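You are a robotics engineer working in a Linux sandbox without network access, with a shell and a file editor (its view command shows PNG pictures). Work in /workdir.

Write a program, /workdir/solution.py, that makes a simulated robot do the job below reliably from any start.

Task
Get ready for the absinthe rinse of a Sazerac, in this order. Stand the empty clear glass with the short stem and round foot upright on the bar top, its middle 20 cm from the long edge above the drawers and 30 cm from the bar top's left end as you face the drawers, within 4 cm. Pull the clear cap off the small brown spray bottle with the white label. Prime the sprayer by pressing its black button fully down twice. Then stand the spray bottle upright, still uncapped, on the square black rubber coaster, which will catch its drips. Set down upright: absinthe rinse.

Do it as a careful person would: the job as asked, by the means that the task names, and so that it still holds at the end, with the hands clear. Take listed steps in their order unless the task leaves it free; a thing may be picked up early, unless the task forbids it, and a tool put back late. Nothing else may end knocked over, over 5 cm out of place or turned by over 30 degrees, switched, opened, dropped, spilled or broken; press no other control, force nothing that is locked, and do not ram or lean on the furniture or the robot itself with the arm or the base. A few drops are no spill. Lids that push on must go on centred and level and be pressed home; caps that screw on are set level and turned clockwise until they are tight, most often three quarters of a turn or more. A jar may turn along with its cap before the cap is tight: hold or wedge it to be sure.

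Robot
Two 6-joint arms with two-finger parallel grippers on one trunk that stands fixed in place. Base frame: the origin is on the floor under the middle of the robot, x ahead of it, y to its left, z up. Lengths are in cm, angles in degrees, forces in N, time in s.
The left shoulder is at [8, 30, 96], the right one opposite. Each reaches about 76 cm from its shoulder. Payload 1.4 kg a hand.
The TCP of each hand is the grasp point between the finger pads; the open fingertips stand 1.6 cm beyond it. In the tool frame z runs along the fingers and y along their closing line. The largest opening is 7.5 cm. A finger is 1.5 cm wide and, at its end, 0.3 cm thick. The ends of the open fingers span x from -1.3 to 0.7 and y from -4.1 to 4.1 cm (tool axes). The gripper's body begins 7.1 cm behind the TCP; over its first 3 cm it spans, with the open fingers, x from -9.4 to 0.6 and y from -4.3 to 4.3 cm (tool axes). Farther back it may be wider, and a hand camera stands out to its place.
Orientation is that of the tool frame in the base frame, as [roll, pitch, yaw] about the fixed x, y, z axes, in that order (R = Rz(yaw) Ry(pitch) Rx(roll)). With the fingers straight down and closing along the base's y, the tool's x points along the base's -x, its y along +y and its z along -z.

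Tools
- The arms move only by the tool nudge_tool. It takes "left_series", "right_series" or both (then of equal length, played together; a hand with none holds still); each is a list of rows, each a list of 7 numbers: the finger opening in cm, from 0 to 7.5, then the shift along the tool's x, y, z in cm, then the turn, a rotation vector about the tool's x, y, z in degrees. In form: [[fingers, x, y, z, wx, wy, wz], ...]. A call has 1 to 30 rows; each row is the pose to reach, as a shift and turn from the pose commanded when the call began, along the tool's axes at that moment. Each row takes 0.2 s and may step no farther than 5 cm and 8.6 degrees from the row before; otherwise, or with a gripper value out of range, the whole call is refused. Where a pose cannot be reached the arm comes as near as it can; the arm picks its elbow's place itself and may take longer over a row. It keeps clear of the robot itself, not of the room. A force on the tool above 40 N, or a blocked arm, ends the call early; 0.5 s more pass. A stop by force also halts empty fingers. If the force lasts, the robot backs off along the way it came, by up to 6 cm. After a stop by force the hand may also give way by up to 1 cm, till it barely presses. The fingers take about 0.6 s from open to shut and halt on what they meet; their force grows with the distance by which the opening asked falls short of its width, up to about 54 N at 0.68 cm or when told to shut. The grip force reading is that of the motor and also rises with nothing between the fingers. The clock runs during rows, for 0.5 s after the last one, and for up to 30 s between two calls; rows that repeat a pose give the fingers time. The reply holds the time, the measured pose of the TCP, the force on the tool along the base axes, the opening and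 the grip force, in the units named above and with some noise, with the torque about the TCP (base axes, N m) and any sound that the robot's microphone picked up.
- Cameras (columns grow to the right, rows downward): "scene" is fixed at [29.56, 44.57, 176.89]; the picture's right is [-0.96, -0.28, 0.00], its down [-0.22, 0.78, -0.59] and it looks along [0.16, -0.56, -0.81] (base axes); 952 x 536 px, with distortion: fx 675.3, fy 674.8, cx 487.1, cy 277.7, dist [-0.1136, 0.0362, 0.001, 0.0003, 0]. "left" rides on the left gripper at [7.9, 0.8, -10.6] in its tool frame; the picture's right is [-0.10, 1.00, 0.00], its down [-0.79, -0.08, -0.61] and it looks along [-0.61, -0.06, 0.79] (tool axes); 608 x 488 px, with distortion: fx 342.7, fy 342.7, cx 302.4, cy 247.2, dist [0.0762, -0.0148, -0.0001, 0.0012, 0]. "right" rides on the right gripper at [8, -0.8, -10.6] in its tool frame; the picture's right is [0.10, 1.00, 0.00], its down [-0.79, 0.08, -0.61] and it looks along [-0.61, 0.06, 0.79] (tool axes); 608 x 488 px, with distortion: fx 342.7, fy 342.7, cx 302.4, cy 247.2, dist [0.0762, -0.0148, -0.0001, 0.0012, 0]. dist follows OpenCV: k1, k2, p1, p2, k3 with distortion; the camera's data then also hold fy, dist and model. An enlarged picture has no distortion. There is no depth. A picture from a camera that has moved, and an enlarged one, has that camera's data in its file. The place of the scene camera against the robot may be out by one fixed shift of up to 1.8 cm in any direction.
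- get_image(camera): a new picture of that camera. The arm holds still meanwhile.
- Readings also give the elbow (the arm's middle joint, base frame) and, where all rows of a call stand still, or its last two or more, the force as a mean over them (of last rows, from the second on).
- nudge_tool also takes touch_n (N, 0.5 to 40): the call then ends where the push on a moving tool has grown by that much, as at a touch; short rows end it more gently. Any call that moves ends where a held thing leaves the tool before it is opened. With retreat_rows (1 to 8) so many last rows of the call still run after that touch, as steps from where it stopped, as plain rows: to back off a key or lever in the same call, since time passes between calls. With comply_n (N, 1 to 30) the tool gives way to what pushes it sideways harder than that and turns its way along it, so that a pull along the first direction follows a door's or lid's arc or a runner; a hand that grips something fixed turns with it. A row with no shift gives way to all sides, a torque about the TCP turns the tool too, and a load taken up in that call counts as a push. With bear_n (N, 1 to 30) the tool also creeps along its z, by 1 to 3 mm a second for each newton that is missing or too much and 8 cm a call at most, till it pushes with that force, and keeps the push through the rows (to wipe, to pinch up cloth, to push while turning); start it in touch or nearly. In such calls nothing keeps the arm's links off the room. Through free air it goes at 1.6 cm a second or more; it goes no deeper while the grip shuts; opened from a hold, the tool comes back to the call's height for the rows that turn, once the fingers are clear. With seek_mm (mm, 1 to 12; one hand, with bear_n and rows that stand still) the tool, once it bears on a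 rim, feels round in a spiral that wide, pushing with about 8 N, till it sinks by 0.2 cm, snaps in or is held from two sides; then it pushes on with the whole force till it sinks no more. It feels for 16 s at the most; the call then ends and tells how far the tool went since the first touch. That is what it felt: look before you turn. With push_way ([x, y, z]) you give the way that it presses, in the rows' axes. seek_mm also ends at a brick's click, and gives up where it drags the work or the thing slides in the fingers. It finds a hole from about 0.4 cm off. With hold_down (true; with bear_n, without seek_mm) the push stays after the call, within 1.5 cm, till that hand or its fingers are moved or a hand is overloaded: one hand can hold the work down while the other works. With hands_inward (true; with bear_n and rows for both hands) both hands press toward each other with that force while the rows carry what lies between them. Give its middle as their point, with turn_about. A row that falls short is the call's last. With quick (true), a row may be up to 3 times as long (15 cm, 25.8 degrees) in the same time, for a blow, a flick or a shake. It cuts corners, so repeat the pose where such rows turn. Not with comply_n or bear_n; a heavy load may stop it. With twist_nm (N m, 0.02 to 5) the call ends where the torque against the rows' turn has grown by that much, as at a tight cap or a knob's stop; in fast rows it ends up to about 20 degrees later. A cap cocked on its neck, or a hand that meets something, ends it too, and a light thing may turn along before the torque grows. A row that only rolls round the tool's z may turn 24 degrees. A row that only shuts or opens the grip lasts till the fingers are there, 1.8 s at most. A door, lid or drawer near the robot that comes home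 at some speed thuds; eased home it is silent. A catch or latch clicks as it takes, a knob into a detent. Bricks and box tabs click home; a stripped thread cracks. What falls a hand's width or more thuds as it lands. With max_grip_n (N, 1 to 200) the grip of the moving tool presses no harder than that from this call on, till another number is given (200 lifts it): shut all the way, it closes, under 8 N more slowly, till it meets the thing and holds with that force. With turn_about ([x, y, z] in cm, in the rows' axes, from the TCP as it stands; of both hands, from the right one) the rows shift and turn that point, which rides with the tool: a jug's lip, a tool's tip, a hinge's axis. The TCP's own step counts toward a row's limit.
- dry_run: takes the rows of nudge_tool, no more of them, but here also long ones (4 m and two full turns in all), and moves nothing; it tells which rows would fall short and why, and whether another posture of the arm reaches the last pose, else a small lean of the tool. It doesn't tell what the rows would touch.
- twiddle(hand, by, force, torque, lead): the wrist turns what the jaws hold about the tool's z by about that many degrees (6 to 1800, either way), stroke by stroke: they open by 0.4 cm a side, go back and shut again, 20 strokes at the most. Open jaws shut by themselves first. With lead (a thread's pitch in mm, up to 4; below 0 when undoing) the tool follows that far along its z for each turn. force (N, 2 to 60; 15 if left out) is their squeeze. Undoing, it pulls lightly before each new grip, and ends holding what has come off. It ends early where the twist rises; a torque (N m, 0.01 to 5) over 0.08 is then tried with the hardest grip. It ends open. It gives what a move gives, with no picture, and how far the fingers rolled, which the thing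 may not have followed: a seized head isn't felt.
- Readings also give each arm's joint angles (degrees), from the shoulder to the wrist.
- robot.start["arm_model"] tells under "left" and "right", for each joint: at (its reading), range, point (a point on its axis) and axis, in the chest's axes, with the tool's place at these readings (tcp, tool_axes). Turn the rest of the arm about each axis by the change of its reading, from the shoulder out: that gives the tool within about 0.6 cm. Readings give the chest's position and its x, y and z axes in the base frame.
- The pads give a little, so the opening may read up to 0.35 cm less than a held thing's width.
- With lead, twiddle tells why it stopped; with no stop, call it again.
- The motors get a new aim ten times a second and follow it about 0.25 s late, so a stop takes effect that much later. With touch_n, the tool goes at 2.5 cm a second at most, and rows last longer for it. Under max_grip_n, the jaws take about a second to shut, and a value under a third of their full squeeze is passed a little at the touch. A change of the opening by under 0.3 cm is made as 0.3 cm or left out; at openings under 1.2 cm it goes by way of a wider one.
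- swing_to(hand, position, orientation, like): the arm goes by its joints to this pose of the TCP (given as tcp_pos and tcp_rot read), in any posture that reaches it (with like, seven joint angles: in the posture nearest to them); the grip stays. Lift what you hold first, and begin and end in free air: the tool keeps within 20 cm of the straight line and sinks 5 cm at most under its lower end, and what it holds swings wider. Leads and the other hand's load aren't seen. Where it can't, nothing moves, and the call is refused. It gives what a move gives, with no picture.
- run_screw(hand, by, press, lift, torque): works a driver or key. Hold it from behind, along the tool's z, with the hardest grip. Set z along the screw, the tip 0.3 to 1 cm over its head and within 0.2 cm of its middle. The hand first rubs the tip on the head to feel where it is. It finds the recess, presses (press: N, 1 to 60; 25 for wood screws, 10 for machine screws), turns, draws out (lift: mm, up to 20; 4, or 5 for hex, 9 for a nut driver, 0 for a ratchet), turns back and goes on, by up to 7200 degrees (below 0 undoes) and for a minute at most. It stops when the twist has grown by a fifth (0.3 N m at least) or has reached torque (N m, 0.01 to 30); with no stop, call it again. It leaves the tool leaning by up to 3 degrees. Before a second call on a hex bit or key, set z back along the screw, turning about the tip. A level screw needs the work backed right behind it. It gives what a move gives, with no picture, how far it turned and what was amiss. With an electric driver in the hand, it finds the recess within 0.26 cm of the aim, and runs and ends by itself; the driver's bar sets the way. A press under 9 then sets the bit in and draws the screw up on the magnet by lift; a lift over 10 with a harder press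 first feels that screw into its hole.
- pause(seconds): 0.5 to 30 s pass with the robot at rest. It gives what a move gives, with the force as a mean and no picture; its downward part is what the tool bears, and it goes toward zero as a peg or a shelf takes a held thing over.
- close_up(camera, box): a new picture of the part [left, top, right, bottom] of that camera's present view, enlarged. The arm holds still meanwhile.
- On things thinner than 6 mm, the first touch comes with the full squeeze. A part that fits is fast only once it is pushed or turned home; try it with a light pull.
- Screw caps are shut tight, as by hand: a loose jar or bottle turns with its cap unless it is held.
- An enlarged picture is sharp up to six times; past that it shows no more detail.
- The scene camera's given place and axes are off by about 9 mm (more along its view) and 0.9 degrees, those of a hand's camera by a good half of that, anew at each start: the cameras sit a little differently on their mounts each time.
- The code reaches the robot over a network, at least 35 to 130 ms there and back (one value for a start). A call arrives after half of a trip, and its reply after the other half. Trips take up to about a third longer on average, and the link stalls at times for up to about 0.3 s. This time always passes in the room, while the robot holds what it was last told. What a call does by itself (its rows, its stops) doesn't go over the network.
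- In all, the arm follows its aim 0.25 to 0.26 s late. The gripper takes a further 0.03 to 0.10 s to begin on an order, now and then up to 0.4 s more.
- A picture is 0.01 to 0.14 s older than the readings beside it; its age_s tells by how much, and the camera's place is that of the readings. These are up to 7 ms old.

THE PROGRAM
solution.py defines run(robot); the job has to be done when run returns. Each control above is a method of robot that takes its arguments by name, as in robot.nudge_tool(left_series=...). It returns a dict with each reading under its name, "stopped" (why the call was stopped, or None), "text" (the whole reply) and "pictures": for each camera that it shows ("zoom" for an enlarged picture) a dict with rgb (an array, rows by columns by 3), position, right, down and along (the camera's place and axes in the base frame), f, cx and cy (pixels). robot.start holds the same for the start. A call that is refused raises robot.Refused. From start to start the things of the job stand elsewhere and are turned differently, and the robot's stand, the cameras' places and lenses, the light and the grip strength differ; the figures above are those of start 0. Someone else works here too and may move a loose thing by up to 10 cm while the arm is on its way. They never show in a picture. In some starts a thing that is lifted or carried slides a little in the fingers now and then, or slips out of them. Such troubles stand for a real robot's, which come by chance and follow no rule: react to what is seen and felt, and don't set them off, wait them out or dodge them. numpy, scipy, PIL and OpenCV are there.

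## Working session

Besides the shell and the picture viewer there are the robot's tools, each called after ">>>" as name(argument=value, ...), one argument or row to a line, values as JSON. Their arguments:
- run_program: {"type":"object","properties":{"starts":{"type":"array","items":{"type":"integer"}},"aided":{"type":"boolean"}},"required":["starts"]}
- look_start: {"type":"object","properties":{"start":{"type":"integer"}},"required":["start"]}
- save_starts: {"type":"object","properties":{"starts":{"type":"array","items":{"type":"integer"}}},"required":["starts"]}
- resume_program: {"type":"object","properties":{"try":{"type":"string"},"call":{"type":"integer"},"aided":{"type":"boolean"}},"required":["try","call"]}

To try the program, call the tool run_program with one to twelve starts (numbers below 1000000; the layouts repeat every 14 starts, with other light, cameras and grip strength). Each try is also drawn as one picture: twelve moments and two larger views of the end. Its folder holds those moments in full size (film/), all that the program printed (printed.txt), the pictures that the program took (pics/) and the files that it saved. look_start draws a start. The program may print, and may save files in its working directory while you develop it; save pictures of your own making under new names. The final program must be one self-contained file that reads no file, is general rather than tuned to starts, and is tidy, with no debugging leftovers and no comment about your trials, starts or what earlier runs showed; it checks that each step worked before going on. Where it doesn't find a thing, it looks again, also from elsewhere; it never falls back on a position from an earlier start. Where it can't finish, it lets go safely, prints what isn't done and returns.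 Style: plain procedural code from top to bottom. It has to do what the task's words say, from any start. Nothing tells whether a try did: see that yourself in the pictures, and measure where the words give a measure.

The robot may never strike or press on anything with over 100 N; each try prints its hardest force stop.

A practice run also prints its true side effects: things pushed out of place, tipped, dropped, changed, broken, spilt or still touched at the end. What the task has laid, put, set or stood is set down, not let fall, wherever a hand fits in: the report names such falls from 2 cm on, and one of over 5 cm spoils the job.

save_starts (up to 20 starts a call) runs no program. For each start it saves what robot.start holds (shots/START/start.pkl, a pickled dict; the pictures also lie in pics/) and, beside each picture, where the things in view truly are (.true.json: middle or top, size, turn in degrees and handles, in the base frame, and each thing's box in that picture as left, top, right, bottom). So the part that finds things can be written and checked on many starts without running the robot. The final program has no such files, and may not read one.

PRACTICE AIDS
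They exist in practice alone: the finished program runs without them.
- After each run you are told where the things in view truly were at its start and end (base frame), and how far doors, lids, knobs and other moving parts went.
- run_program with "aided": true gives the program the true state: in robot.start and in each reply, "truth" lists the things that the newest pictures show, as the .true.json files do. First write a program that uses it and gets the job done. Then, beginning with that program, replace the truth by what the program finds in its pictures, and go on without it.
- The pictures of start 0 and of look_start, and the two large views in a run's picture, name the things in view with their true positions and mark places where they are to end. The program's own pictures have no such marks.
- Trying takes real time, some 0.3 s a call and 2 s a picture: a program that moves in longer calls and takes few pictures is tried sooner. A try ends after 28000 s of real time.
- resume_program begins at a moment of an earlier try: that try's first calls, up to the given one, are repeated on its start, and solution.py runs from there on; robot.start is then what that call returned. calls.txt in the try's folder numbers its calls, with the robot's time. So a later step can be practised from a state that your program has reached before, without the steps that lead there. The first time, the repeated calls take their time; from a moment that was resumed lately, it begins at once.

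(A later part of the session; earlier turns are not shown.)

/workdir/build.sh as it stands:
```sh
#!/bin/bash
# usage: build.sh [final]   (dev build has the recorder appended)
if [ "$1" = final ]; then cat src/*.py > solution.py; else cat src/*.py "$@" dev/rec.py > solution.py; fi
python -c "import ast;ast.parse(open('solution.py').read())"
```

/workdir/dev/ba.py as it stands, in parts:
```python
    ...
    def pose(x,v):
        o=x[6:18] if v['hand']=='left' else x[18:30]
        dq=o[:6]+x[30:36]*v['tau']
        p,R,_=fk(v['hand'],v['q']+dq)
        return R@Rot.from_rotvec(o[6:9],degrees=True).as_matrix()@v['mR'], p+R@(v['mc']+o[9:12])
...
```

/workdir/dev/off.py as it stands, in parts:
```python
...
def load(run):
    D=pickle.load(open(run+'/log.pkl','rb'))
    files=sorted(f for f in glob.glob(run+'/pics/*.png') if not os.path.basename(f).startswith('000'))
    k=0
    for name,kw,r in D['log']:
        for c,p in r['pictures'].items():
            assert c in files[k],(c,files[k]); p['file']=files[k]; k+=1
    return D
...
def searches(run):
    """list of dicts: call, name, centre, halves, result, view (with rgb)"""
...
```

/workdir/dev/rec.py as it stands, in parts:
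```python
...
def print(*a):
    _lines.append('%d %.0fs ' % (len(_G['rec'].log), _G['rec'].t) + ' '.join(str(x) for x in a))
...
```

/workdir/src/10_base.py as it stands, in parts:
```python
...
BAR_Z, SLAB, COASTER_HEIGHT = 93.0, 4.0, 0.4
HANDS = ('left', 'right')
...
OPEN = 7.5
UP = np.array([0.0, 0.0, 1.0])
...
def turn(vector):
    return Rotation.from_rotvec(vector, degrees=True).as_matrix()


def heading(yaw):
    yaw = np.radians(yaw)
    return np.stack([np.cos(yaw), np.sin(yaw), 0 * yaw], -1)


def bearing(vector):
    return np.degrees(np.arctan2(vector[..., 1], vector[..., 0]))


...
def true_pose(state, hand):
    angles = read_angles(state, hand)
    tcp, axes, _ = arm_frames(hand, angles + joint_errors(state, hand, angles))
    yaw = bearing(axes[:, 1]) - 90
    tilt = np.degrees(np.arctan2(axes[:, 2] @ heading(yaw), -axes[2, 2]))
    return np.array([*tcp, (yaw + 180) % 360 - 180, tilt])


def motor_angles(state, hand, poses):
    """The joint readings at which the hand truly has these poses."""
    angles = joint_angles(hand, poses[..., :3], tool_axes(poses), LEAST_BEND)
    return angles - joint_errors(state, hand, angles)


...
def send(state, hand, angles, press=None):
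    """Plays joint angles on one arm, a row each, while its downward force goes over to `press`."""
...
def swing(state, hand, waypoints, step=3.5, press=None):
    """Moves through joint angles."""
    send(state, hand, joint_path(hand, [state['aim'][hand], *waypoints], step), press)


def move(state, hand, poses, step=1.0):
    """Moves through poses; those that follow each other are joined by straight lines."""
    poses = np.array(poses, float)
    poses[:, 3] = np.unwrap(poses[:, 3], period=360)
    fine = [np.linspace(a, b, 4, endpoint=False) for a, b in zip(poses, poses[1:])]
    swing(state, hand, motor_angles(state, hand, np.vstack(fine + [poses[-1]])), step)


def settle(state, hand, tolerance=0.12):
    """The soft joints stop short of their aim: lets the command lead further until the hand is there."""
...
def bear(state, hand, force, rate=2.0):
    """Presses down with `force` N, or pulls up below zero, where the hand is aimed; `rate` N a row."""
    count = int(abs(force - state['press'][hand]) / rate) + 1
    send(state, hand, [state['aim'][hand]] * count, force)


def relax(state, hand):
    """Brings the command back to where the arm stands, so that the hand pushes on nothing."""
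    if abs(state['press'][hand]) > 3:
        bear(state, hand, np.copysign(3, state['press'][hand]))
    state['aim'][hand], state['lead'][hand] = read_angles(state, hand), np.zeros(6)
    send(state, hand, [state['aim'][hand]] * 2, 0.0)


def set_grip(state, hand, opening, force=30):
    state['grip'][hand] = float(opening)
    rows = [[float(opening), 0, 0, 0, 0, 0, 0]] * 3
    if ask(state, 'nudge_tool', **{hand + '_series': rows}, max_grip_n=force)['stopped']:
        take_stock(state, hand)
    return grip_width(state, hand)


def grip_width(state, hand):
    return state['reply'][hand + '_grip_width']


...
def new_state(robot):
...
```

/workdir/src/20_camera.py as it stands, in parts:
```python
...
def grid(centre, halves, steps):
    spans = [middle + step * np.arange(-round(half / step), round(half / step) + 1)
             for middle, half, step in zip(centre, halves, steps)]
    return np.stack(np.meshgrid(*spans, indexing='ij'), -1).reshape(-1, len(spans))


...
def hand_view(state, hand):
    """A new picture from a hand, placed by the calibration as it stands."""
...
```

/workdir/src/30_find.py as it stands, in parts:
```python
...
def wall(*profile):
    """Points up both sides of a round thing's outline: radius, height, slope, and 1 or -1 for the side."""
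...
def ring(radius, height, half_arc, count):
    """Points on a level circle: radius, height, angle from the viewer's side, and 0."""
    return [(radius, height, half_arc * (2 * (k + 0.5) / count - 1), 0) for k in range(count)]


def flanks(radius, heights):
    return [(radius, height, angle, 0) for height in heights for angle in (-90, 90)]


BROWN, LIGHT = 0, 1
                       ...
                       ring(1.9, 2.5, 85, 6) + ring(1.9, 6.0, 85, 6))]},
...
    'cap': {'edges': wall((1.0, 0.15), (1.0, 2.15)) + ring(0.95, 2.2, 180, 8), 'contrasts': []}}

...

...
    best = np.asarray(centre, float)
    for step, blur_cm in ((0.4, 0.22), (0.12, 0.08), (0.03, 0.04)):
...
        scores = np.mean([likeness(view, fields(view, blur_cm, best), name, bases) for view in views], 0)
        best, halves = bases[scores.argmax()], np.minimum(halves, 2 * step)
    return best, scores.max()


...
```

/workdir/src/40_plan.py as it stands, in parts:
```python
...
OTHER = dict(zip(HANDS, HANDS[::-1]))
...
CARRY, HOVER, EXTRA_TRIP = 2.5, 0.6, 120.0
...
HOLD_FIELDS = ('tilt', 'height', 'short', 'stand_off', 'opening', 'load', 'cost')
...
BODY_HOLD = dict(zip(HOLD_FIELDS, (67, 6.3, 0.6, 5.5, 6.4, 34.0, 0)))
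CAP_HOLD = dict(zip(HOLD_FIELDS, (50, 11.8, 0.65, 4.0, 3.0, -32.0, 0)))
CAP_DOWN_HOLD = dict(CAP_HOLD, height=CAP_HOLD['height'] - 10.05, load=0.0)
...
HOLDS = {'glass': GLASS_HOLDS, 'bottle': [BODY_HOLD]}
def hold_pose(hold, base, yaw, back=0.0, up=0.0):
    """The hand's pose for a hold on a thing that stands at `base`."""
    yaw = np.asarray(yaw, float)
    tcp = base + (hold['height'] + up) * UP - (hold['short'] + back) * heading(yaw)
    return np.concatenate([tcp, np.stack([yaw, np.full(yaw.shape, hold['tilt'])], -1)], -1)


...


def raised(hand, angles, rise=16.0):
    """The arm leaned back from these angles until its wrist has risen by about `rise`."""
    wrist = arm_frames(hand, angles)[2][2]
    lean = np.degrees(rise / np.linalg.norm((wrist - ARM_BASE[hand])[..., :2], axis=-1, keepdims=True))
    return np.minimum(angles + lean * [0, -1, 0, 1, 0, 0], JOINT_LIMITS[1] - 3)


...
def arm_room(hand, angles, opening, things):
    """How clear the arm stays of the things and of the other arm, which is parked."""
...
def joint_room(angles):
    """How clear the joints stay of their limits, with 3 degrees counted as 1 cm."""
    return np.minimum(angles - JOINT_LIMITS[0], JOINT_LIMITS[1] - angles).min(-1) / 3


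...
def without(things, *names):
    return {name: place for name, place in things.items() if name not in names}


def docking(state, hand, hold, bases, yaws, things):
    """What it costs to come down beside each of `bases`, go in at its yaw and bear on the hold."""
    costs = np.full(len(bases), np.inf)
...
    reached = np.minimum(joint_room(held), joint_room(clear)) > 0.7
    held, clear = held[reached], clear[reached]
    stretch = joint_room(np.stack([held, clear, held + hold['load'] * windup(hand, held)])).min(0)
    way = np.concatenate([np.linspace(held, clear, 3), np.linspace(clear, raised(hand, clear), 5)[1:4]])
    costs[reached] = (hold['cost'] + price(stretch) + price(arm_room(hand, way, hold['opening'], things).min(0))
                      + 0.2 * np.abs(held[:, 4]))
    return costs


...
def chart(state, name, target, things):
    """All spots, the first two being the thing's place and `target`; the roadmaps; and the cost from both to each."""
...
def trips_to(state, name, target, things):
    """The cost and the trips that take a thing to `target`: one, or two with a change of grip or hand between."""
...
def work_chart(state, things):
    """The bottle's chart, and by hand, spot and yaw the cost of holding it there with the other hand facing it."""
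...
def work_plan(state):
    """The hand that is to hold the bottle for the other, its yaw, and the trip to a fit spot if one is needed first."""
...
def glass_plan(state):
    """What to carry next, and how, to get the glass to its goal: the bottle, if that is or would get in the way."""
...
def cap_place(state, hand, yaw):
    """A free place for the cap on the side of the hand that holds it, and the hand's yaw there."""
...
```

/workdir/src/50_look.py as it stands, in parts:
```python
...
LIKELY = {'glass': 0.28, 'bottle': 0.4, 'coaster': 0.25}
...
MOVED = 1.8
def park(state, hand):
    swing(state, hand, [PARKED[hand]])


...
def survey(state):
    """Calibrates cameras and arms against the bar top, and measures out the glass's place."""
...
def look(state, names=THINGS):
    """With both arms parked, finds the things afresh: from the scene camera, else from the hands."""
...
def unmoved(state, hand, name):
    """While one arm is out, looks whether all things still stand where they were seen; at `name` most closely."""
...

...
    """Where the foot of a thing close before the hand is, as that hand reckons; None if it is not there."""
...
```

View /workdir/pics/a.png

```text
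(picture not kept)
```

```bash
cd /workdir && python - <<'E'
def sub(p,a,b):
    s=open(p).read(); assert s.count(a)==1,(p,a,s.count(a)); open(p,'w').write(s.replace(a,b))
p='src/30_find.py'
sub(p,"""    'cap': {'edges'""","""    'sprayer': {
        'edges': wall((1.9, 6.3), (1.9, 6.9), (1.7, 7.4), (1.15, 8.0)) + wall((1.14, 8.5), (1.14, 9.95))
        + wall((0.74, 10.15), (0.74, 10.45)) + wall((0.66, 10.95), (0.66, 11.35), (0.66, 11.75))
        + ring(1.12, 8.4, 70, 5) + ring(1.08, 10.05, 70, 5) + ring(0.62, 11.8, 70, 4) + ring(0.66, 10.85, 60, 3),
        'contrasts': [(BROWN, 0.25, flanks(1.3, (6.3, 7.0)), flanks(2.4, (6.3, 7.0))),
                      (BROWN, 0.1, ring(1.9, 7.0, 50, 3), ring(1.1, 9.2, 50, 3))]},
    'cap': {'edges'""")
sub(p,'''def search(views, name, centre, halves):
    """The best place for a round thing within `halves` of `centre`, and how well it fits there."""''','''def search(views, name, centre, halves, yaw=0.0):
    """The best place for a round thing within `halves` (along `yaw`, across, up) of `centre`, and how well it fits."""''')
sub(p,"bases = grid(best, halves, [step] * 3)","bases = best + grid(np.zeros(3), halves, [step] * 3) @ turn(yaw * UP).T")
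p='src/40_plan.py'
sub(p,"""BUTTON_HOLD = dict(zip(HOLD_FIELDS, (78, 13.2, 0.1, 4.0, 0.0, 36.0, 0)))""","""BUTTON_HOLD = dict(zip(HOLD_FIELDS, (78, 13.5, -0.4, 4.5, 0.0, 36.0, 0)), first_tilt=50)""")
sub(p,'''def raised(''','''def clear_pose(hold, base, yaw):
    """The pose from which the hand goes in to a hold, with the whole thing in view of its camera."""
    return hold_pose(dict(hold, tilt=hold.get('first_tilt', hold['tilt'])), base, yaw, hold['stand_off'], HOVER)


def raised(''')
sub(p,"""    held, clear = (motor_angles(state, hand, hold_pose(hold, bases, yaws, *offset))
                   for offset in ((0, 0), (hold['stand_off'], HOVER)))""","""    held, clear = (motor_angles(state, hand, pose(hold, bases, yaws)) for pose in (hold_pose, clear_pose))""")
p='src/50_look.py'
s=open(p).read(); s=s[:s.index('def sight(')]+'''def sight(state, hand, shape, expected, halves=(2.4, 2.4, 1.2)):
    """Where the foot of a thing close before the hand is, as that hand reckons; None if it is not there."""
    base, score = search([hand_view(state, hand)], shape, expected, halves, true_pose(state, hand)[3])
    return base if score > CLOSE[shape] else None
'''
s=s.replace("CLOSE = {'glass': 0.4, 'bottle': 0.45}","CLOSE = {'glass from the side': 0.38, 'bottle': 0.5, 'sprayer': 0.3}")
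open(p,'w').write(s)
E
cat > src/60_job.py <<'E'


# ---------------------------------------------------------------- handling things

WEIGHT = {'glass': 2.0, 'bottle': 1.0, 'cap': 0.0}
GRIP_WIDTHS = {'glass': (6.0, 7.35), 'bottle': (3.3, 4.2), 'cap': (1.5, 2.1)}
SIDE_SHAPE = {'glass': 'glass from the side', 'bottle': 'bottle'}


def holds(state, hand, name):
    least, most = GRIP_WIDTHS[name]
    return least < grip_width(state, hand) < most


def come_in(state, hand, name, hold, yaw, watch=True):
    """Comes down beside a thing and goes in to the hold by sight; returns where the hand sees the thing's foot."""
    base = state['at'][name]
    set_grip(state, hand, hold['opening'])
    clear = motor_angles(state, hand, clear_pose(hold, base, yaw))
    swing(state, hand, [raised(hand, clear)])
    if watch and not unmoved(state, hand, name):
        raise InterruptedError('something has been moved')
    state['low'][hand] = {'hold': hold, 'exit': clear_pose(hold, base, yaw), 'carries': None}
    swing(state, hand, [clear], 1.5)
    closer = ('sprayer', (0, 0.8, 0.4)) if hold is BUTTON_HOLD else (SIDE_SHAPE[name], (0.8, 0.8, 0.8))
    for back, shape, halves in ((hold['stand_off'] / 2.5, SIDE_SHAPE[name], (2.4, 2.4, 1.2)), (0.0, *closer)):
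        base = sight(state, hand, shape, base, halves)
        if base is None:
            raise InterruptedError(f'the {name} is not before the hand')
        state['low'][hand]['exit'] = clear_pose(hold, base, yaw)
        move(state, hand, [true_pose(state, hand), hold_pose(hold, base, yaw, back)], 0.8)
        settle(state, hand)
    return base


def back_out(state, hand):
    """Backs a hand away from the thing that it was at, and parks it."""
    if state['low'][hand]:
        move(state, hand, [true_pose(state, hand), state['low'][hand]['exit']], 0.8)
        swing(state, hand, [raised(hand, state['aim'][hand])], 2.0)
        state['low'][hand] = None
    park(state, hand)


def take(state, hand, name, hold, yaw, force):
    """Grips a thing; returns where the hand sees its foot."""
    base = come_in(state, hand, name, hold, yaw)
    set_grip(state, hand, 0, force)
    if not holds(state, hand, name):
        raise InterruptedError(f'the {name} is not between the fingers')
    return base


def set_down(state, hand, drop):
    """Lowers a held thing by `drop` and on until it stands, and lets go of it."""
    here = true_pose(state, hand)
    move(state, hand, [here, here - [0, 0, drop - 0.3, 0, 0]], 0.5)
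    bear(state, hand, 2.5, 0.7)
    let_go(state, hand)


def let_go(state, hand):
    """Opens the hand without any push left in the arm; its way out is then straight back, as far as there is room."""
    low = state['low'][hand]
    relax(state, hand)
    set_grip(state, hand, max(low['hold']['opening'], min(grip_width(state, hand) + 1.5, OPEN)))
    if low['carries']:
        here = true_pose(state, hand)
        backs = np.linspace(low['hold']['stand_off'], 0, 5)[:, None]
        poses = here + np.hstack([HOVER * UP - backs * heading(here[3]), 0 * backs, 0 * backs])
        angles = motor_angles(state, hand, poses)
        room = arm_room(hand, angles, grip_width(state, hand), without(state['at'], low['carries']))
        state['at'][low['carries']] = (here[:3] + low['hold']['short'] * heading(here[3])) * [1, 1, 0] + BAR_Z * UP
        low.update(exit=poses[np.minimum(np.minimum(room, joint_room(angles) + 0.3), 0.3).argmax()], carries=None)


def carry(state, name, route):
    """Picks a thing up, carries it low over the bar top along the route, and sets it down."""
    hand, hold = route['hand'], route['hold']
    base = take(state, hand, name, hold, route['yaws'][0], 30)
    floor = base[2] - BAR_Z
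    poses = hold_pose(hold, np.vstack([base - floor * UP, route['bases'][1:]]), route['yaws'], up=floor + CARRY)
    for _ in range(2):
        poses[1:-1] = (poses[:-2] + 2 * poses[1:-1] + poses[2:]) / 4
    state['low'][hand]['carries'] = name
    bear(state, hand, -WEIGHT[name], 1.0)
    move(state, hand, [true_pose(state, hand), poses[0]], 0.6)
    seen = sight(state, hand, SIDE_SHAPE[name], base + CARRY * UP)
    move(state, hand, poses, 1.2)
    settle(state, hand, 0.3)
    seen = sight(state, hand, SIDE_SHAPE[name], route['bases'][-1] + (floor + CARRY) * UP)
    set_down(state, hand, CARRY if seen is None else seen[2] - BAR_Z - floor)
    back_out(state, hand)


def pull_cap(state, holder, yaw):
    """While the holder bears the bottle down on the bar top, the other hand pulls the cap off and stands it aside."""
    hand = OTHER[holder]
    place, place_yaw = cap_place(state, hand, yaw)
    base = come_in(state, hand, 'bottle', CAP_HOLD, yaw, watch=False)
    set_grip(state, hand, 0, 30)
    if not holds(state, hand, 'cap'):
        raise InterruptedError('the cap is not between the fingers')
    height = true_pose(state, hand)[2]
    for force in range(4, int(-CAP_HOLD['load']) + 1, 2):
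        bear(state, holder, force + 3)
        bear(state, hand, -force)
        if true_pose(state, hand)[2] - height > 2.2 + 0.08 * force:
            break
    else:
        raise InterruptedError('the cap does not come off')
    free = motor_angles(state, hand, hold_pose(CAP_HOLD, base, yaw, 3, 3.5))
    send(state, hand, np.linspace(state['aim'][hand], free, force // 2 + 3)[1:], 0.0)
    state['uncapped'] = holds(state, hand, 'cap') or 'pop' in state['heard']
    bear(state, holder, 5)
    if not holds(state, hand, 'cap'):
        raise InterruptedError('the fingers lost the cap')
    floor = base[2] - BAR_Z
    above = motor_angles(state, hand, hold_pose(CAP_DOWN_HOLD, place, place_yaw, up=floor + 1.5))
    state['low'][hand].update(hold=CAP_DOWN_HOLD, carries='cap')
    swing(state, hand, [raised(hand, above, 12), above], 2.0)
    settle(state, hand, 0.3)
    set_down(state, hand, 1.5)
    back_out(state, hand)


def prime(state, hand, yaw):
    """Presses the button with the flat underside of the shut fingers, harder until it clicks and then home."""
    come_in(state, hand, 'bottle', BUTTON_HOLD, yaw, watch=False)
    while state['presses'] < 2:
        clicks = state['heard'].count('click')
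        for force in range(2, int(BUTTON_HOLD['load']) + 1, 2):
            bear(state, hand, force)
            if state['heard'].count('click') > clicks:
                state['presses'] += 1
                bear(state, hand, min(1.35 * force + 4, BUTTON_HOLD['load']), 1.5)
                hand_view(state, hand)
                break
        bear(state, hand, 0)
        settle(state, hand, 0.25)
        if state['heard'].count('click') == clicks:
            raise InterruptedError('the button did not click')
    back_out(state, hand)


def stand_clear(state):
    """After any trouble: sets down what is carried, lets go and parks both hands."""
    for hand in sorted(HANDS, key=lambda each: bool(state['low'][each]) and state['low'][each]['hold'] is BODY_HOLD):
        low = state['low'][hand]
        if low and low['carries'] and holds(state, hand, low['carries']):
            set_down(state, hand, 1.0)
        elif low:
            let_go(state, hand)
        back_out(state, hand)


# ---------------------------------------------------------------- the job

def off_by(state, name, place):
    return np.linalg.norm((state['at'][name] - place)[:2])


def to_do(state):
    """The steps that are not done yet, in their order."""
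    steps = {'stand the glass in its place': off_by(state, 'glass', state['goal']) > 1.5,
             'pull the cap off': not state['uncapped'],
             'press the button twice': state['presses'] < 2,
             'stand the bottle on the coaster': off_by(state, 'bottle', state['at']['coaster']) > 1.6}
    return [step for step, is_open in steps.items() if is_open]


def do_next(state):
    if off_by(state, 'glass', state['goal']) > 1.5:
        carry(state, *glass_plan(state))
    elif state['presses'] < 2:
        holder, yaw, route = work_plan(state)
        if route:
            carry(state, 'bottle', route)
            return
        take(state, holder, 'bottle', BODY_HOLD, yaw, 45)
        bear(state, holder, 6)
        if not state['uncapped']:
            pull_cap(state, holder, yaw + 180)
        prime(state, OTHER[holder], yaw + 180)
        let_go(state, holder)
        back_out(state, holder)
    else:
        trips = trips_to(state, 'bottle', state['at']['coaster'], without(state['at'], 'bottle'))[1]
        if not trips:
            raise RuntimeError('the bottle cannot be carried to the coaster')
        carry(state, 'bottle', trips[0])


def run(robot):
    state = new_state(robot)
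    state.update(low=dict.fromkeys(HANDS), uncapped=False)
    survey(state)
    for _ in range(10):
        missing = look(state)
        if missing:
            raise RuntimeError(f'not found: {missing}')
        if not to_do(state):
            print('Done.')
            return
        try:
            do_next(state)
        except InterruptedError as trouble:
            print(trouble)
            stand_clear(state)
E
./build.sh && cat > dev/t18.py <<'E'
exec(open('/workdir/dev/off.py').read())
for run in sys.argv[1:]:
    L=[s for s in searches(run) if s['name'] in('bottle','sprayer') and 'hand' in s['view'] and abs(s['view']['tool'][2,2])<.3]
    for s in L:
        v=s['view']; y=bearing(v['tool'][:,2]); a=heading(y)
        print(run,s['call'],end=' ')
        for d in (-1,0,1):
            b,sc=search([v],'sprayer',s['centre']+d*a,(0,1.2,.8),y)
            print('| side %.2f z %.2f s %.2f'%(np.cross(a,b-s['centre'])[2],(b-s['centre'])[2],sc),end=' ')
        print()
E
python dev/t18.py 010_start35 010_start36; cat dev/tplan.py; for n in 0 3 6 12; do python dev/tplan.py $n; done
```

```text
010_start35 129 | side 0.06 z -0.25 s 0.56 | side -0.15 z -0.06 s 0.69 | side -0.28 z 0.03 s 0.62 
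010_start35 156 | side 0.28 z -0.25 s 0.55 | side 0.06 z -0.06 s 0.74 | side -0.06 z 0.00 s 0.67 
010_start35 187 | side -0.43 z -0.16 s 0.55 | side -0.46 z 0.00 s 0.61 | side -0.68 z 0.06 s 0.62 
010_start35 214 | side 0.22 z -0.22 s 0.58 | side 0.00 z -0.09 s 0.72 | side -0.09 z 0.00 s 0.66 
010_start35 242 | side 0.18 z -0.22 s 0.57 | side -0.06 z -0.06 s 0.74 | side -0.18 z 0.03 s 0.67 
010_start35 270 | side 0.03 z -0.22 s 0.58 | side -0.18 z -0.09 s 0.71 | side -0.28 z -0.03 s 0.66 
010_start35 298 | side 0.15 z -0.15 s 0.53 | side -0.06 z -0.03 s 0.70 | side -0.18 z 0.00 s 0.64 
010_start35 327 | side -0.00 z -0.22 s 0.58 | side -0.21 z -0.03 s 0.72 | side -0.34 z 0.03 s 0.65 
010_start35 357 | side -0.09 z -0.12 s 0.53 | side -0.24 z 0.03 s 0.67 | side -0.40 z 0.12 s 0.61 
010_start35 384 | side 0.07 z -0.13 s 0.56 | side 0.03 z -0.03 s 0.73 | side -0.09 z 0.09 s 0.63 
010_start36 133 | side 0.34 z -0.49 s 0.81 | side 0.43 z -0.31 s 0.67 | side 0.52 z -0.03 s 0.55 
010_start36 138 | side -0.12 z 0.40 s 0.59 | side -0.36 z -0.06 s 0.53 | side 0.14 z 0.08 s 0.55 
exec(open('/workdir/dev/off.py').read())
def layout(n,seed=None):
    T=truth(f'start{n}'); rng=np.random.default_rng(seed); a=0 if seed is None else rng.uniform(-3,3); R=turn(a*UP)
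    S={'offsets':{h:np.zeros(6) for h in HANDS},'sag':np.zeros(3),'at':{k:R@np.array([*T[k],93.]) for k in ('glass','bottle','coaster')},'corner':R@np.array([*T['corner']-[0,1.5],93.]),'bar_yaw':a}
    S['goal']=S['corner']+20*heading(a)-30*heading(a+90)
    if seed is not None and seed%2:
        for _ in range(100):
            k=rng.choice(['glass','bottle','coaster']); p=S['at'][k]+rng.uniform(4,10)*heading(rng.uniform(0,360))
            if floor_room(p,k,without(S['at'],k))>2 and 6<(p-S['corner'])@heading(a)<44 and min(np.linalg.norm((p-ARM_BASE[h])[:2]) for h in HANDS)<73: S['at'][k]=p; break
    return S
def desc(nm,t): return '%s %s t%d (%.0f,%.0f)y%d->(%.0f,%.0f)y%d n%d'%(nm,t['hand'][0],t['hold']['tilt'],*t['bases'][0,:2],t['yaws'][0],*t['bases'][-1,:2],t['yaws'][-1],len(t['yaws']))
def simulate(S,log):
    for _ in range(5):
        if np.linalg.norm(S['at']['glass']-S['goal'])<1: break
        nm,t=glass_plan(S)
        if t is None: log.append('NO GLASS PLAN'); return False
        log.append(desc(nm,t)); S['at'][nm]=t['bases'][-1]
    else: log.append('LOOP'); return False
    for _ in range(3):
        w=work_plan(S)
        if w is None: log.append('NO WORK'); return False
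        if w[2] is None: break
        log.append(desc('bottle',w[2])); S['at']['bottle']=w[2]['bases'][-1]
    else: log.append('LOOP2'); return False
    h,yaw,_=w; g=OTHER[h]; B=S['at']['bottle']
    log.append('hold %s y%d'%(h[0],yaw))
    c=cap_place(S,g,yaw+180)
    if c is None: log.append('NO CAP'); return False
    S['at']['cap']=c[0]; log.append('cap (%.0f,%.0f) y%d'%(*c[0][:2],c[1]))
    for _ in range(3):
        if np.linalg.norm(S['at']['bottle']-S['at']['coaster'])<1: return True
        nm='bottle'; t=(trips_to(S,'bottle',S['at']['coaster'],without(S['at'],'bottle'))[1] or [None])[0]
        if t is None: log.append('NO FINAL'); return False
        log.append(desc(nm,t)); S['at'][nm]=t['bases'][-1]
    return False
if __name__=='__main__':
    for a in sys.argv[1:]:
        n,*seed=map(int,a.split(':')); t0=time.time(); log=[]; S=layout(n,*seed); 
        try: ok=simulate(S,log)
        except RuntimeError as e: ok=False; log.append(str(e)+str(S['at']))
        print(a,ok,'%.0fs'%(time.time()-t0),' | '.join(log),flush=True)
0 True 4s glass l t70 (67,-8)y-22->(57,22)y-29 n17 | hold r y101 | cap (45,20) y14 | bottle l t67 (48,7)y-9->(44,-10)y-46 n9
3 True 6s bottle r t67 (53,-11)y22->(42,8)y46 n10 | glass r t65 (58,-43)y-14->(57,-4)y27 n20 | hold l y-92 | cap (69,-14) y24 | bottle r t67 (42,8)y46->(56,-30)y0 n20
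6 True 7s bottle r t67 (58,4)y33->(58,-24)y6 n15 | glass r t70 (74,-6)y19->(68,6)y30 n7 | glass l t65 (68,6)y-21->(67,16)y-12 n6 | bottle r t67 (58,-24)y6->(52,6)y37 n16 | hold r y97 | cap (53,20) y-11 | bottle r t67 (52,6)y37->(58,-8)y22 n8
12 True 7s bottle r t67 (53,-2)y30->(42,14)y50 n9 | glass r t65 (72,-14)y13->(57,6)y35 n11 | hold r y100 | cap (51,26) y-4 | bottle r t67 (42,14)y50->(54,-11)y21 n14
```

```bash
cd /workdir
cat > dev/brief.sh <<'E'
#!/bin/bash
# brief.sh RUN... : the key lines of each log
for r in "$@"; do echo "== $r"; grep -v "  move \|  bear \|search scene\|search_coaster\|set_grip\|  come_in\|find_corner\| look $" /workdir/runs/$r/log.txt | sed 's/ from the side//; s/search //' | cut -c1-${W:-130}; done
E
cat > dev/odd.sh <<'E'
#!/bin/bash
# odd.sh RUN... : only carries and troubles
for r in "$@"; do echo "== $(basename $r)"; grep -v "s   [a-z]\|come_in\| look $\|'heard'" /workdir/runs/$(basename $r)/log.txt | cut -c1-${W:-150}; done
E
chmod +x dev/*.sh
```

```text
(no output)
```

>>> run_program(
  starts=[42,43,44,45,46,47,48],
)

```text
start 42: the program ran to its end; ended at 293 s after 178 calls; force stops 0; side effects: none; picture: runs/011_start42/film.png
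truly, at the start (base frame, cm): footed glass middle [66.8, -8.4, 98.8], turned 116.0 degrees; bar top top [74.8, -10.0, 93.0], turned -90.0 degrees; absinthe atomiser middle [47.6, 6.7, 98.2], turned -47.0 degrees; atomiser button middle [47.6, 6.7, 104.3], slid to -0.0 (shut 0.0, open 0.4); rubber coaster middle [43.5, -9.6, 93.2], turned 52.0 degrees; atomiser cap middle [47.6, 6.7, 104.1], turned -47.0 degrees; top left bar cupboard drawer middle [62.1, 20.0, 77.7], slid to 0.0 (shut 0.0, open 45.5)
truly, at the end (base frame, cm): footed glass middle [57.5, 21.7, 98.8], turned 132.0 degrees; bar top top [74.8, -10.0, 93.0], turned -90.0 degrees; absinthe atomiser middle [43.4, -9.2, 98.7], turned -85.0 degrees; atomiser button middle [43.4, -9.2, 104.7], slid to -0.0 (shut 0.0, open 0.4); rubber coaster middle [43.5, -9.6, 93.2], turned 52.0 degrees; atomiser cap middle [45.3, 19.5, 94.1], turned 37.0 degrees
truly, parts that move: atomiser button slides from 0 (shut) to 4 (open) mm: -0 at the start, -0 to 4 on the way, -0 at the end; top left bar cupboard drawer slides from 0 (shut) to 455 (open) mm: 0 at the start, 0 to 0 on the way, 0 at the end; right bar cupboard drawer slides from 0 (shut) to 455 (open) mm: 0 at the start, 0 to 0 on the way, 0 at the end
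178 293s Done.

start 43: the program ran to its end; ended at 332 s after 200 calls; force stops 0; side effects: none; picture: runs/011_start43/film.png
truly, at the start (base frame, cm): footed glass middle [61.6, 0.0, 98.8], turned -18.0 degrees; bar top top [74.8, -5.0, 93.0], turned -90.0 degrees; absinthe atomiser middle [53.9, 18.3, 98.2], turned -97.0 degrees; atomiser button middle [53.9, 18.3, 104.3], slid to -0.0 (shut 0.0, open 0.4); rubber coaster middle [44.9, 0.1, 93.2], turned 14.0 degrees; atomiser cap middle [53.9, 18.3, 104.1], turned -97.0 degrees; top left bar cupboard drawer middle [62.1, 25.0, 77.7], slid to 0.0 (shut 0.0, open 45.5)
truly, at the end (base frame, cm): footed glass middle [57.3, 26.4, 98.8], turned -63.0 degrees; bar top top [74.8, -5.0, 93.0], turned -90.0 degrees; absinthe atomiser middle [44.3, 0.1, 98.7], turned -124.0 degrees; atomiser button middle [44.3, 0.1, 104.7], slid to -0.0 (shut 0.0, open 0.4); rubber coaster middle [44.9, 0.1, 93.2], turned 14.0 degrees; atomiser cap middle [41.2, 28.5, 94.1], turned -86.0 degrees
truly, parts that move: atomiser button slides from 0 (shut) to 4 (open) mm: -0 at the start, -0 to 4 on the way, -0 at the end; top left bar cupboard drawer slides from 0 (shut) to 455 (open) mm: 0 at the start, 0 to 0 on the way, 0 at the end; right bar cupboard drawer slides from 0 (shut) to 455 (open) mm: 0 at the start, 0 to 0 on the way, 0 at the end
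200 332s Done.

start 44: the program ran to its end; ended at 328 s after 193 calls; force stops 0; side effects: none; picture: runs/011_start44/film.png
truly, at the start (base frame, cm): footed glass middle [74.0, 4.7, 98.8], turned -138.0 degrees; bar top top [69.8, 0.0, 93.0], turned -90.0 degrees; absinthe atomiser middle [62.0, 22.1, 98.2], turned -119.0 degrees; atomiser button middle [62.0, 22.1, 104.3], slid to -0.0 (shut 0.0, open 0.4); rubber coaster middle [51.0, 3.9, 93.2], turned -31.0 degrees; atomiser cap middle [62.0, 22.1, 104.1], turned -119.0 degrees; top left bar cupboard drawer middle [57.1, 30.0, 77.7], slid to 0.0 (shut 0.0, open 45.5)
truly, at the end (base frame, cm): footed glass middle [52.4, 31.4, 98.8], turned -87.0 degrees; bar top top [69.8, 0.0, 93.0], turned -90.0 degrees; absinthe atomiser middle [50.5, 4.0, 98.7], turned 173.0 degrees; atomiser button middle [50.5, 4.0, 104.7], slid to -0.0 (shut 0.0, open 0.4); rubber coaster middle [51.0, 3.9, 93.2], turned -31.0 degrees; atomiser cap middle [35.2, -4.4, 94.1], turned 139.0 degrees
truly, parts that move: atomiser button slides from 0 (shut) to 4 (open) mm: -0 at the start, -0 to 4 on the way, -0 at the end; top left bar cupboard drawer slides from 0 (shut) to 455 (open) mm: 0 at the start, 0 to 0 on the way, 0 at the end; right bar cupboard drawer slides from 0 (shut) to 455 (open) mm: 0 at the start, 0 to 0 on the way, 0 at the end
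193 328s Done.

start 45: the program ran to its end; ended at 335 s after 188 calls; force stops 0; side effects: none; picture: runs/011_start45/film.png
truly, at the start (base frame, cm): footed glass middle [57.7, -43.2, 98.8], turned 69.0 degrees; bar top top [74.8, -35.0, 93.0], turned -90.0 degrees; absinthe atomiser middle [52.7, -10.9, 98.2], turned 115.0 degrees; atomiser button middle [52.7, -10.9, 104.3], slid to -0.0 (shut 0.0, open 0.4); rubber coaster middle [56.3, -30.5, 93.2], turned 21.0 degrees; atomiser cap middle [52.7, -10.9, 104.1], turned 115.0 degrees
truly, at the end (base frame, cm): footed glass middle [57.6, -3.9, 98.8], turned 112.0 degrees; bar top top [74.8, -35.0, 93.0], turned -90.0 degrees; absinthe atomiser middle [56.3, -30.4, 98.7], turned 92.0 degrees; atomiser button middle [56.3, -30.4, 104.7], slid to -0.0 (shut 0.0, open 0.4); rubber coaster middle [56.3, -30.5, 93.2], turned 21.0 degrees
truly, parts that move: atomiser button slides from 0 (shut) to 4 (open) mm: -0 at the start, -0 to 4 on the way, -0 at the end; top left bar cupboard drawer slides from 0 (shut) to 455 (open) mm: 0 at the start, 0 to 0 on the way, 0 at the end
188 335s Done.

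start 46: the program ran to its end; ended at 341 s after 206 calls; force stops 0; side effects: none; picture: runs/011_start46/film.png
truly, at the start (base frame, cm): footed glass middle [50.8, -25.9, 98.8], turned -56.0 degrees; bar top top [69.8, -20.0, 93.0], turned -90.0 degrees; absinthe atomiser middle [67.1, -13.0, 98.2], turned -10.0 degrees; atomiser button middle [67.1, -13.0, 104.3], slid to -0.0 (shut 0.0, open 0.4); rubber coaster middle [38.9, -11.7, 93.2], turned -22.0 degrees; top left bar cupboard drawer middle [57.1, 10.0, 77.7], slid to 0.0 (shut 0.0, open 45.5); right bar cupboard drawer middle [57.1, -50.0, 77.7], slid to 0.0 (shut 0.0, open 45.5)
truly, at the end (base frame, cm): footed glass middle [51.7, 11.6, 98.8], turned -57.0 degrees; bar top top [69.8, -20.0, 93.0], turned -90.0 degrees; absinthe atomiser middle [38.7, -11.2, 98.7], turned -57.0 degrees; atomiser button middle [38.7, -11.2, 104.7], slid to -0.0 (shut 0.0, open 0.4); rubber coaster middle [38.9, -11.7, 93.2], turned -22.0 degrees; atomiser cap middle [36.1, 15.2, 94.1], turned 0.0 degrees
truly, parts that move: atomiser button slides from 0 (shut) to 4 (open) mm: -0 at the start, -0 to 4 on the way, -0 at the end; top left bar cupboard drawer slides from 0 (shut) to 455 (open) mm: 0 at the start, 0 to 0 on the way, 0 at the end; right bar cupboard drawer slides from 0 (shut) to 455 (open) mm: 0 at the start, 0 to 0 on the way, 0 at the end
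206 341s Done.

start 47: the program ran to its end; ended at 326 s after 189 calls; force stops 0; side effects: none; picture: runs/011_start47/film.png
truly, at the start (base frame, cm): footed glass middle [66.8, -3.3, 98.8], turned 110.0 degrees; bar top top [69.8, -10.0, 93.0], turned -90.0 degrees; absinthe atomiser middle [61.4, 17.1, 98.2], turned 19.0 degrees; atomiser button middle [61.4, 17.1, 104.3], slid to -0.0 (shut 0.0, open 0.4); rubber coaster middle [41.7, -5.3, 93.2], turned 178.0 degrees; top left bar cupboard drawer middle [57.1, 20.0, 77.7], slid to 0.0 (shut 0.0, open 45.5); right bar cupboard drawer middle [57.1, -40.0, 77.7], slid to 0.0 (shut 0.0, open 45.5)
truly, at the end (base frame, cm): footed glass middle [52.4, 21.3, 98.8], turned 98.0 degrees; bar top top [69.8, -10.0, 93.0], turned -90.0 degrees; absinthe atomiser middle [41.4, -4.8, 98.7], turned -18.0 degrees; atomiser button middle [41.4, -4.8, 104.7], slid to -0.0 (shut 0.0, open 0.4); rubber coaster middle [41.7, -5.3, 93.2], turned 178.0 degrees; atomiser cap middle [49.3, -28.3, 94.1], turned -101.0 degrees
truly, parts that move: atomiser button slides from 0 (shut) to 4 (open) mm: -0 at the start, -0 to 4 on the way, -0 at the end; top left bar cupboard drawer slides from 0 (shut) to 455 (open) mm: 0 at the start, 0 to 0 on the way, 0 at the end; right bar cupboard drawer slides from 0 (shut) to 455 (open) mm: 0 at the start, 0 to 0 on the way, 0 at the end; second left bar cupboard drawer slides from 0 (shut) to 455 (open) mm: 0 at the start, 0 to 0 on the way, 0 at the end
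189 325s Done.

start 48: the program ran to its end; ended at 41 s after 30 calls; force stops 0; side effects: none; picture: runs/011_start48/film.png
truly, at the start (base frame, cm): footed glass middle [73.6, -5.5, 98.8], turned -172.0 degrees; absinthe atomiser middle [57.9, 4.2, 98.2], turned -127.0 degrees; atomiser button middle [57.9, 4.2, 104.3], slid to -0.0 (shut 0.0, open 0.4); rubber coaster middle [57.8, -8.5, 93.2], turned 118.0 degrees; atomiser cap middle [57.9, 4.2, 104.1], turned -127.0 degrees; top left bar cupboard drawer middle [72.1, 15.0, 77.7], slid to 0.0 (shut 0.0, open 45.5); second left bar cupboard drawer middle [72.1, 15.0, 63.4], slid to 0.0 (shut 0.0, open 45.5)
truly, at the end (base frame, cm): footed glass middle [73.6, -5.5, 98.8], turned -172.0 degrees; absinthe atomiser middle [57.9, 4.2, 98.2], turned -127.0 degrees; atomiser button middle [57.9, 4.2, 104.3], slid to -0.0 (shut 0.0, open 0.4); rubber coaster middle [57.8, -8.5, 93.2], turned 118.0 degrees
truly, parts that move: atomiser button slides from 0 (shut) to 4 (open) mm: -0 at the start, -0 to -0 on the way, -0 at the end; top left bar cupboard drawer slides from 0 (shut) to 455 (open) mm: 0 at the start, 0 to 0 on the way, 0 at the end; second left bar cupboard drawer slides from 0 (shut) to 455 (open) mm: 0 at the start, 0 to 0 on the way, 0 at the end
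, in run
    _run(rec)
    ~~~~^^^^^
  File "solution.py", line 1178, in run
    do_next(state)
    ~~~~~~~^^^^^^^
  File "solution.py", line 1146, in do_next
    carry(state, *glass_plan(state))
                  ~~~~~~~~~~^^^^^^^
  File "solution.py", line 845, in glass_plan
    raise RuntimeError('the glass cannot be carried to its place')
RuntimeError: the glass cannot be carried to its place

y", line 845, in glass_plan
    raise RuntimeError('the glass cannot be carried to its place')
RuntimeError: the glass cannot be carried to its place
```

```bash
cd /workdir && cp solution.py dev/v1_solution.py && dev/odd.sh runs/011_start4[2-7] && head -8 runs/011_start48/log.txt
```

```text
== 011_start42
30 36s carry glass left t70 [67.19 -8.43] y-22 -> [57.4 21.8] y-9
151 250s carry bottle left t67 [48.11  6.8 ] y-8 -> [43.7 -9.6] y-46
178 293s Done.
cpu 21
== 011_start43
30 35s carry glass left t65 [61.14  0.25] y-18 -> [56.8 26.4] y-64
55 93s carry bottle right t67 [53.45 18.49] y65 -> [43.75 13.45] y49
173 290s carry bottle right t67 [43.43 13.03] y48 -> [44.4  0.4] y38
200 332s Done.
cpu 23
== 011_start44
30 35s carry glass left t70 [73.95  5.79] y-19 -> [51.53 32.49] y33
57 95s carry bottle left t67 [61.71 23.02] y52 -> [38.92 11.27] y30
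171 288s carry bottle right t67 [38.74 11.1 ] y41 -> [50.91  4.6 ] y-2
193 328s Done.
cpu 24
== 011_start45
30 36s carry bottle right t67 [ 51.62 -12.4 ] y21 -> [41.73  8.31] y46
57 91s carry glass right t65 [ 55.44 -44.86] y-16 -> [56.22 -5.36] y26
162 287s carry bottle right t67 [41.82  8.04] y46 -> [ 54.5 -32.1] y-2
188 335s Done.
cpu 25
== 011_start46
30 36s carry glass right t65 [ 51.38 -25.54] y35 -> [52.28 11.95] y42
56 93s carry bottle right t67 [ 67.68 -12.52] y15 -> [41.32  2.88] y22
178 295s carry bottle left t67 [40.78  2.52] y1 -> [ 39.26 -11.3 ] y-51
206 341s Done.
cpu 24
== 011_start47
30 36s carry bottle left t67 [61.91 17.81] y-12 -> [ 38.24 -16.95] y-55
54 91s carry glass left t65 [67.55 -2.58] y-27 -> [53.09 22.08] y-39
166 286s carry bottle left t67 [ 38.18 -16.3 ] y-55 -> [42.53 -4.9 ] y-43
189 325s Done.
cpu 28
26 36s   calibrate 8 0.16 [-0.05  0.89 -0.08  1.06  1.5  -0.21 -3.37]
26 36s   find_corner (array([50.03, 44.19, 93.  ]), np.float64(-3.3), np.float64(99.88498804614937))
26 36s look 
30 36s   search scene glass [73.6 -9.1 93. ] d [-0.43 -9.11  0.  ] s 0.57
30 36s   search scene bottle [58.5  1.6 93. ] d [-15.57   1.57   0.  ] s 0.87
30 36s   search_coaster scene coaster [ 57.6 -11.2  93. ] d [-16.4 -11.2   0. ] s 0.65
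Traceback (most recent call last):
  File "solution.py", line 1234, in run
```

```bash
cd /workdir && cat > dev/t20.py <<'E'
exec(open('/workdir/dev/tplan.py').read().split("if __name__")[0])
S=pickle.load(open(f'/workdir/runs/{sys.argv[1]}/state.pkl','rb')); print(S['at'],S['goal'],S['offsets'],S['sag'])
things=without(S['at'],'glass')
for th in (things,without(things,'bottle')):
    spots,maps,costs=chart(S,'glass',S['goal'],th)
    for m in maps: print(m['hand'],m['hold']['tilt'],'dock0',m['dock'][:15].min(),'dock1',m['dock'][15:30].min(),np.isfinite(m['costs']).any(2).sum(1))
    print(costs[:,1:].sum(0).min())
spots,maps,first=chart(S,'bottle',things['coaster'],without(S['at'],'bottle'))
print(np.isfinite(first).sum(1))
_, later, work = work_chart(S, dict(without(things, 'bottle'), glass=S['goal'])); print(np.isfinite(work.min((0,2))).sum(), np.isfinite(later).sum(1))
E
python dev/t20.py 011_start48
```

```text
{'glass': array([73.6 , -9.11, 93.  ]), 'bottle': array([58.46,  1.57, 93.  ]), 'coaster': array([ 57.63, -11.2 ,  93.  ])} [68.27 13.09 93.  ] {'left': array([-3.57,  0.74, -1.63, -3.41,  2.35,  0.36]), 'right': array([-3.46,  0.33,  0.64,  3.78,  0.71,  0.  ])} [0.05 0.03 0.2 ]
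left 65 dock0 inf dock1 0.6370387258214296 [  0 176]
left 70 dock0 inf dock1 25.633491270829207 [  0 196]
left 75 dock0 inf dock1 150.62761464396579 [  0 208]
right 65 dock0 45.46247805902918 dock1 inf [384   0]
right 70 dock0 32.07082339781086 dock1 inf [416   0]
right 75 dock0 156.03094500647038 dock1 inf [439   0]
inf
left 65 dock0 inf dock1 0.4690954107208936 [  0 261]
left 70 dock0 inf dock1 25.46930507075003 [  0 292]
left 75 dock0 inf dock1 150.4700595770075 [  0 313]
right 65 dock0 11.19738893707297 dock1 inf [464   0]
right 70 dock0 25.243843673794682 dock1 inf [504   0]
right 75 dock0 150.1472466043688 dock1 inf [539   0]
278.36136141940347
[594 594]
0 [580 580]
```

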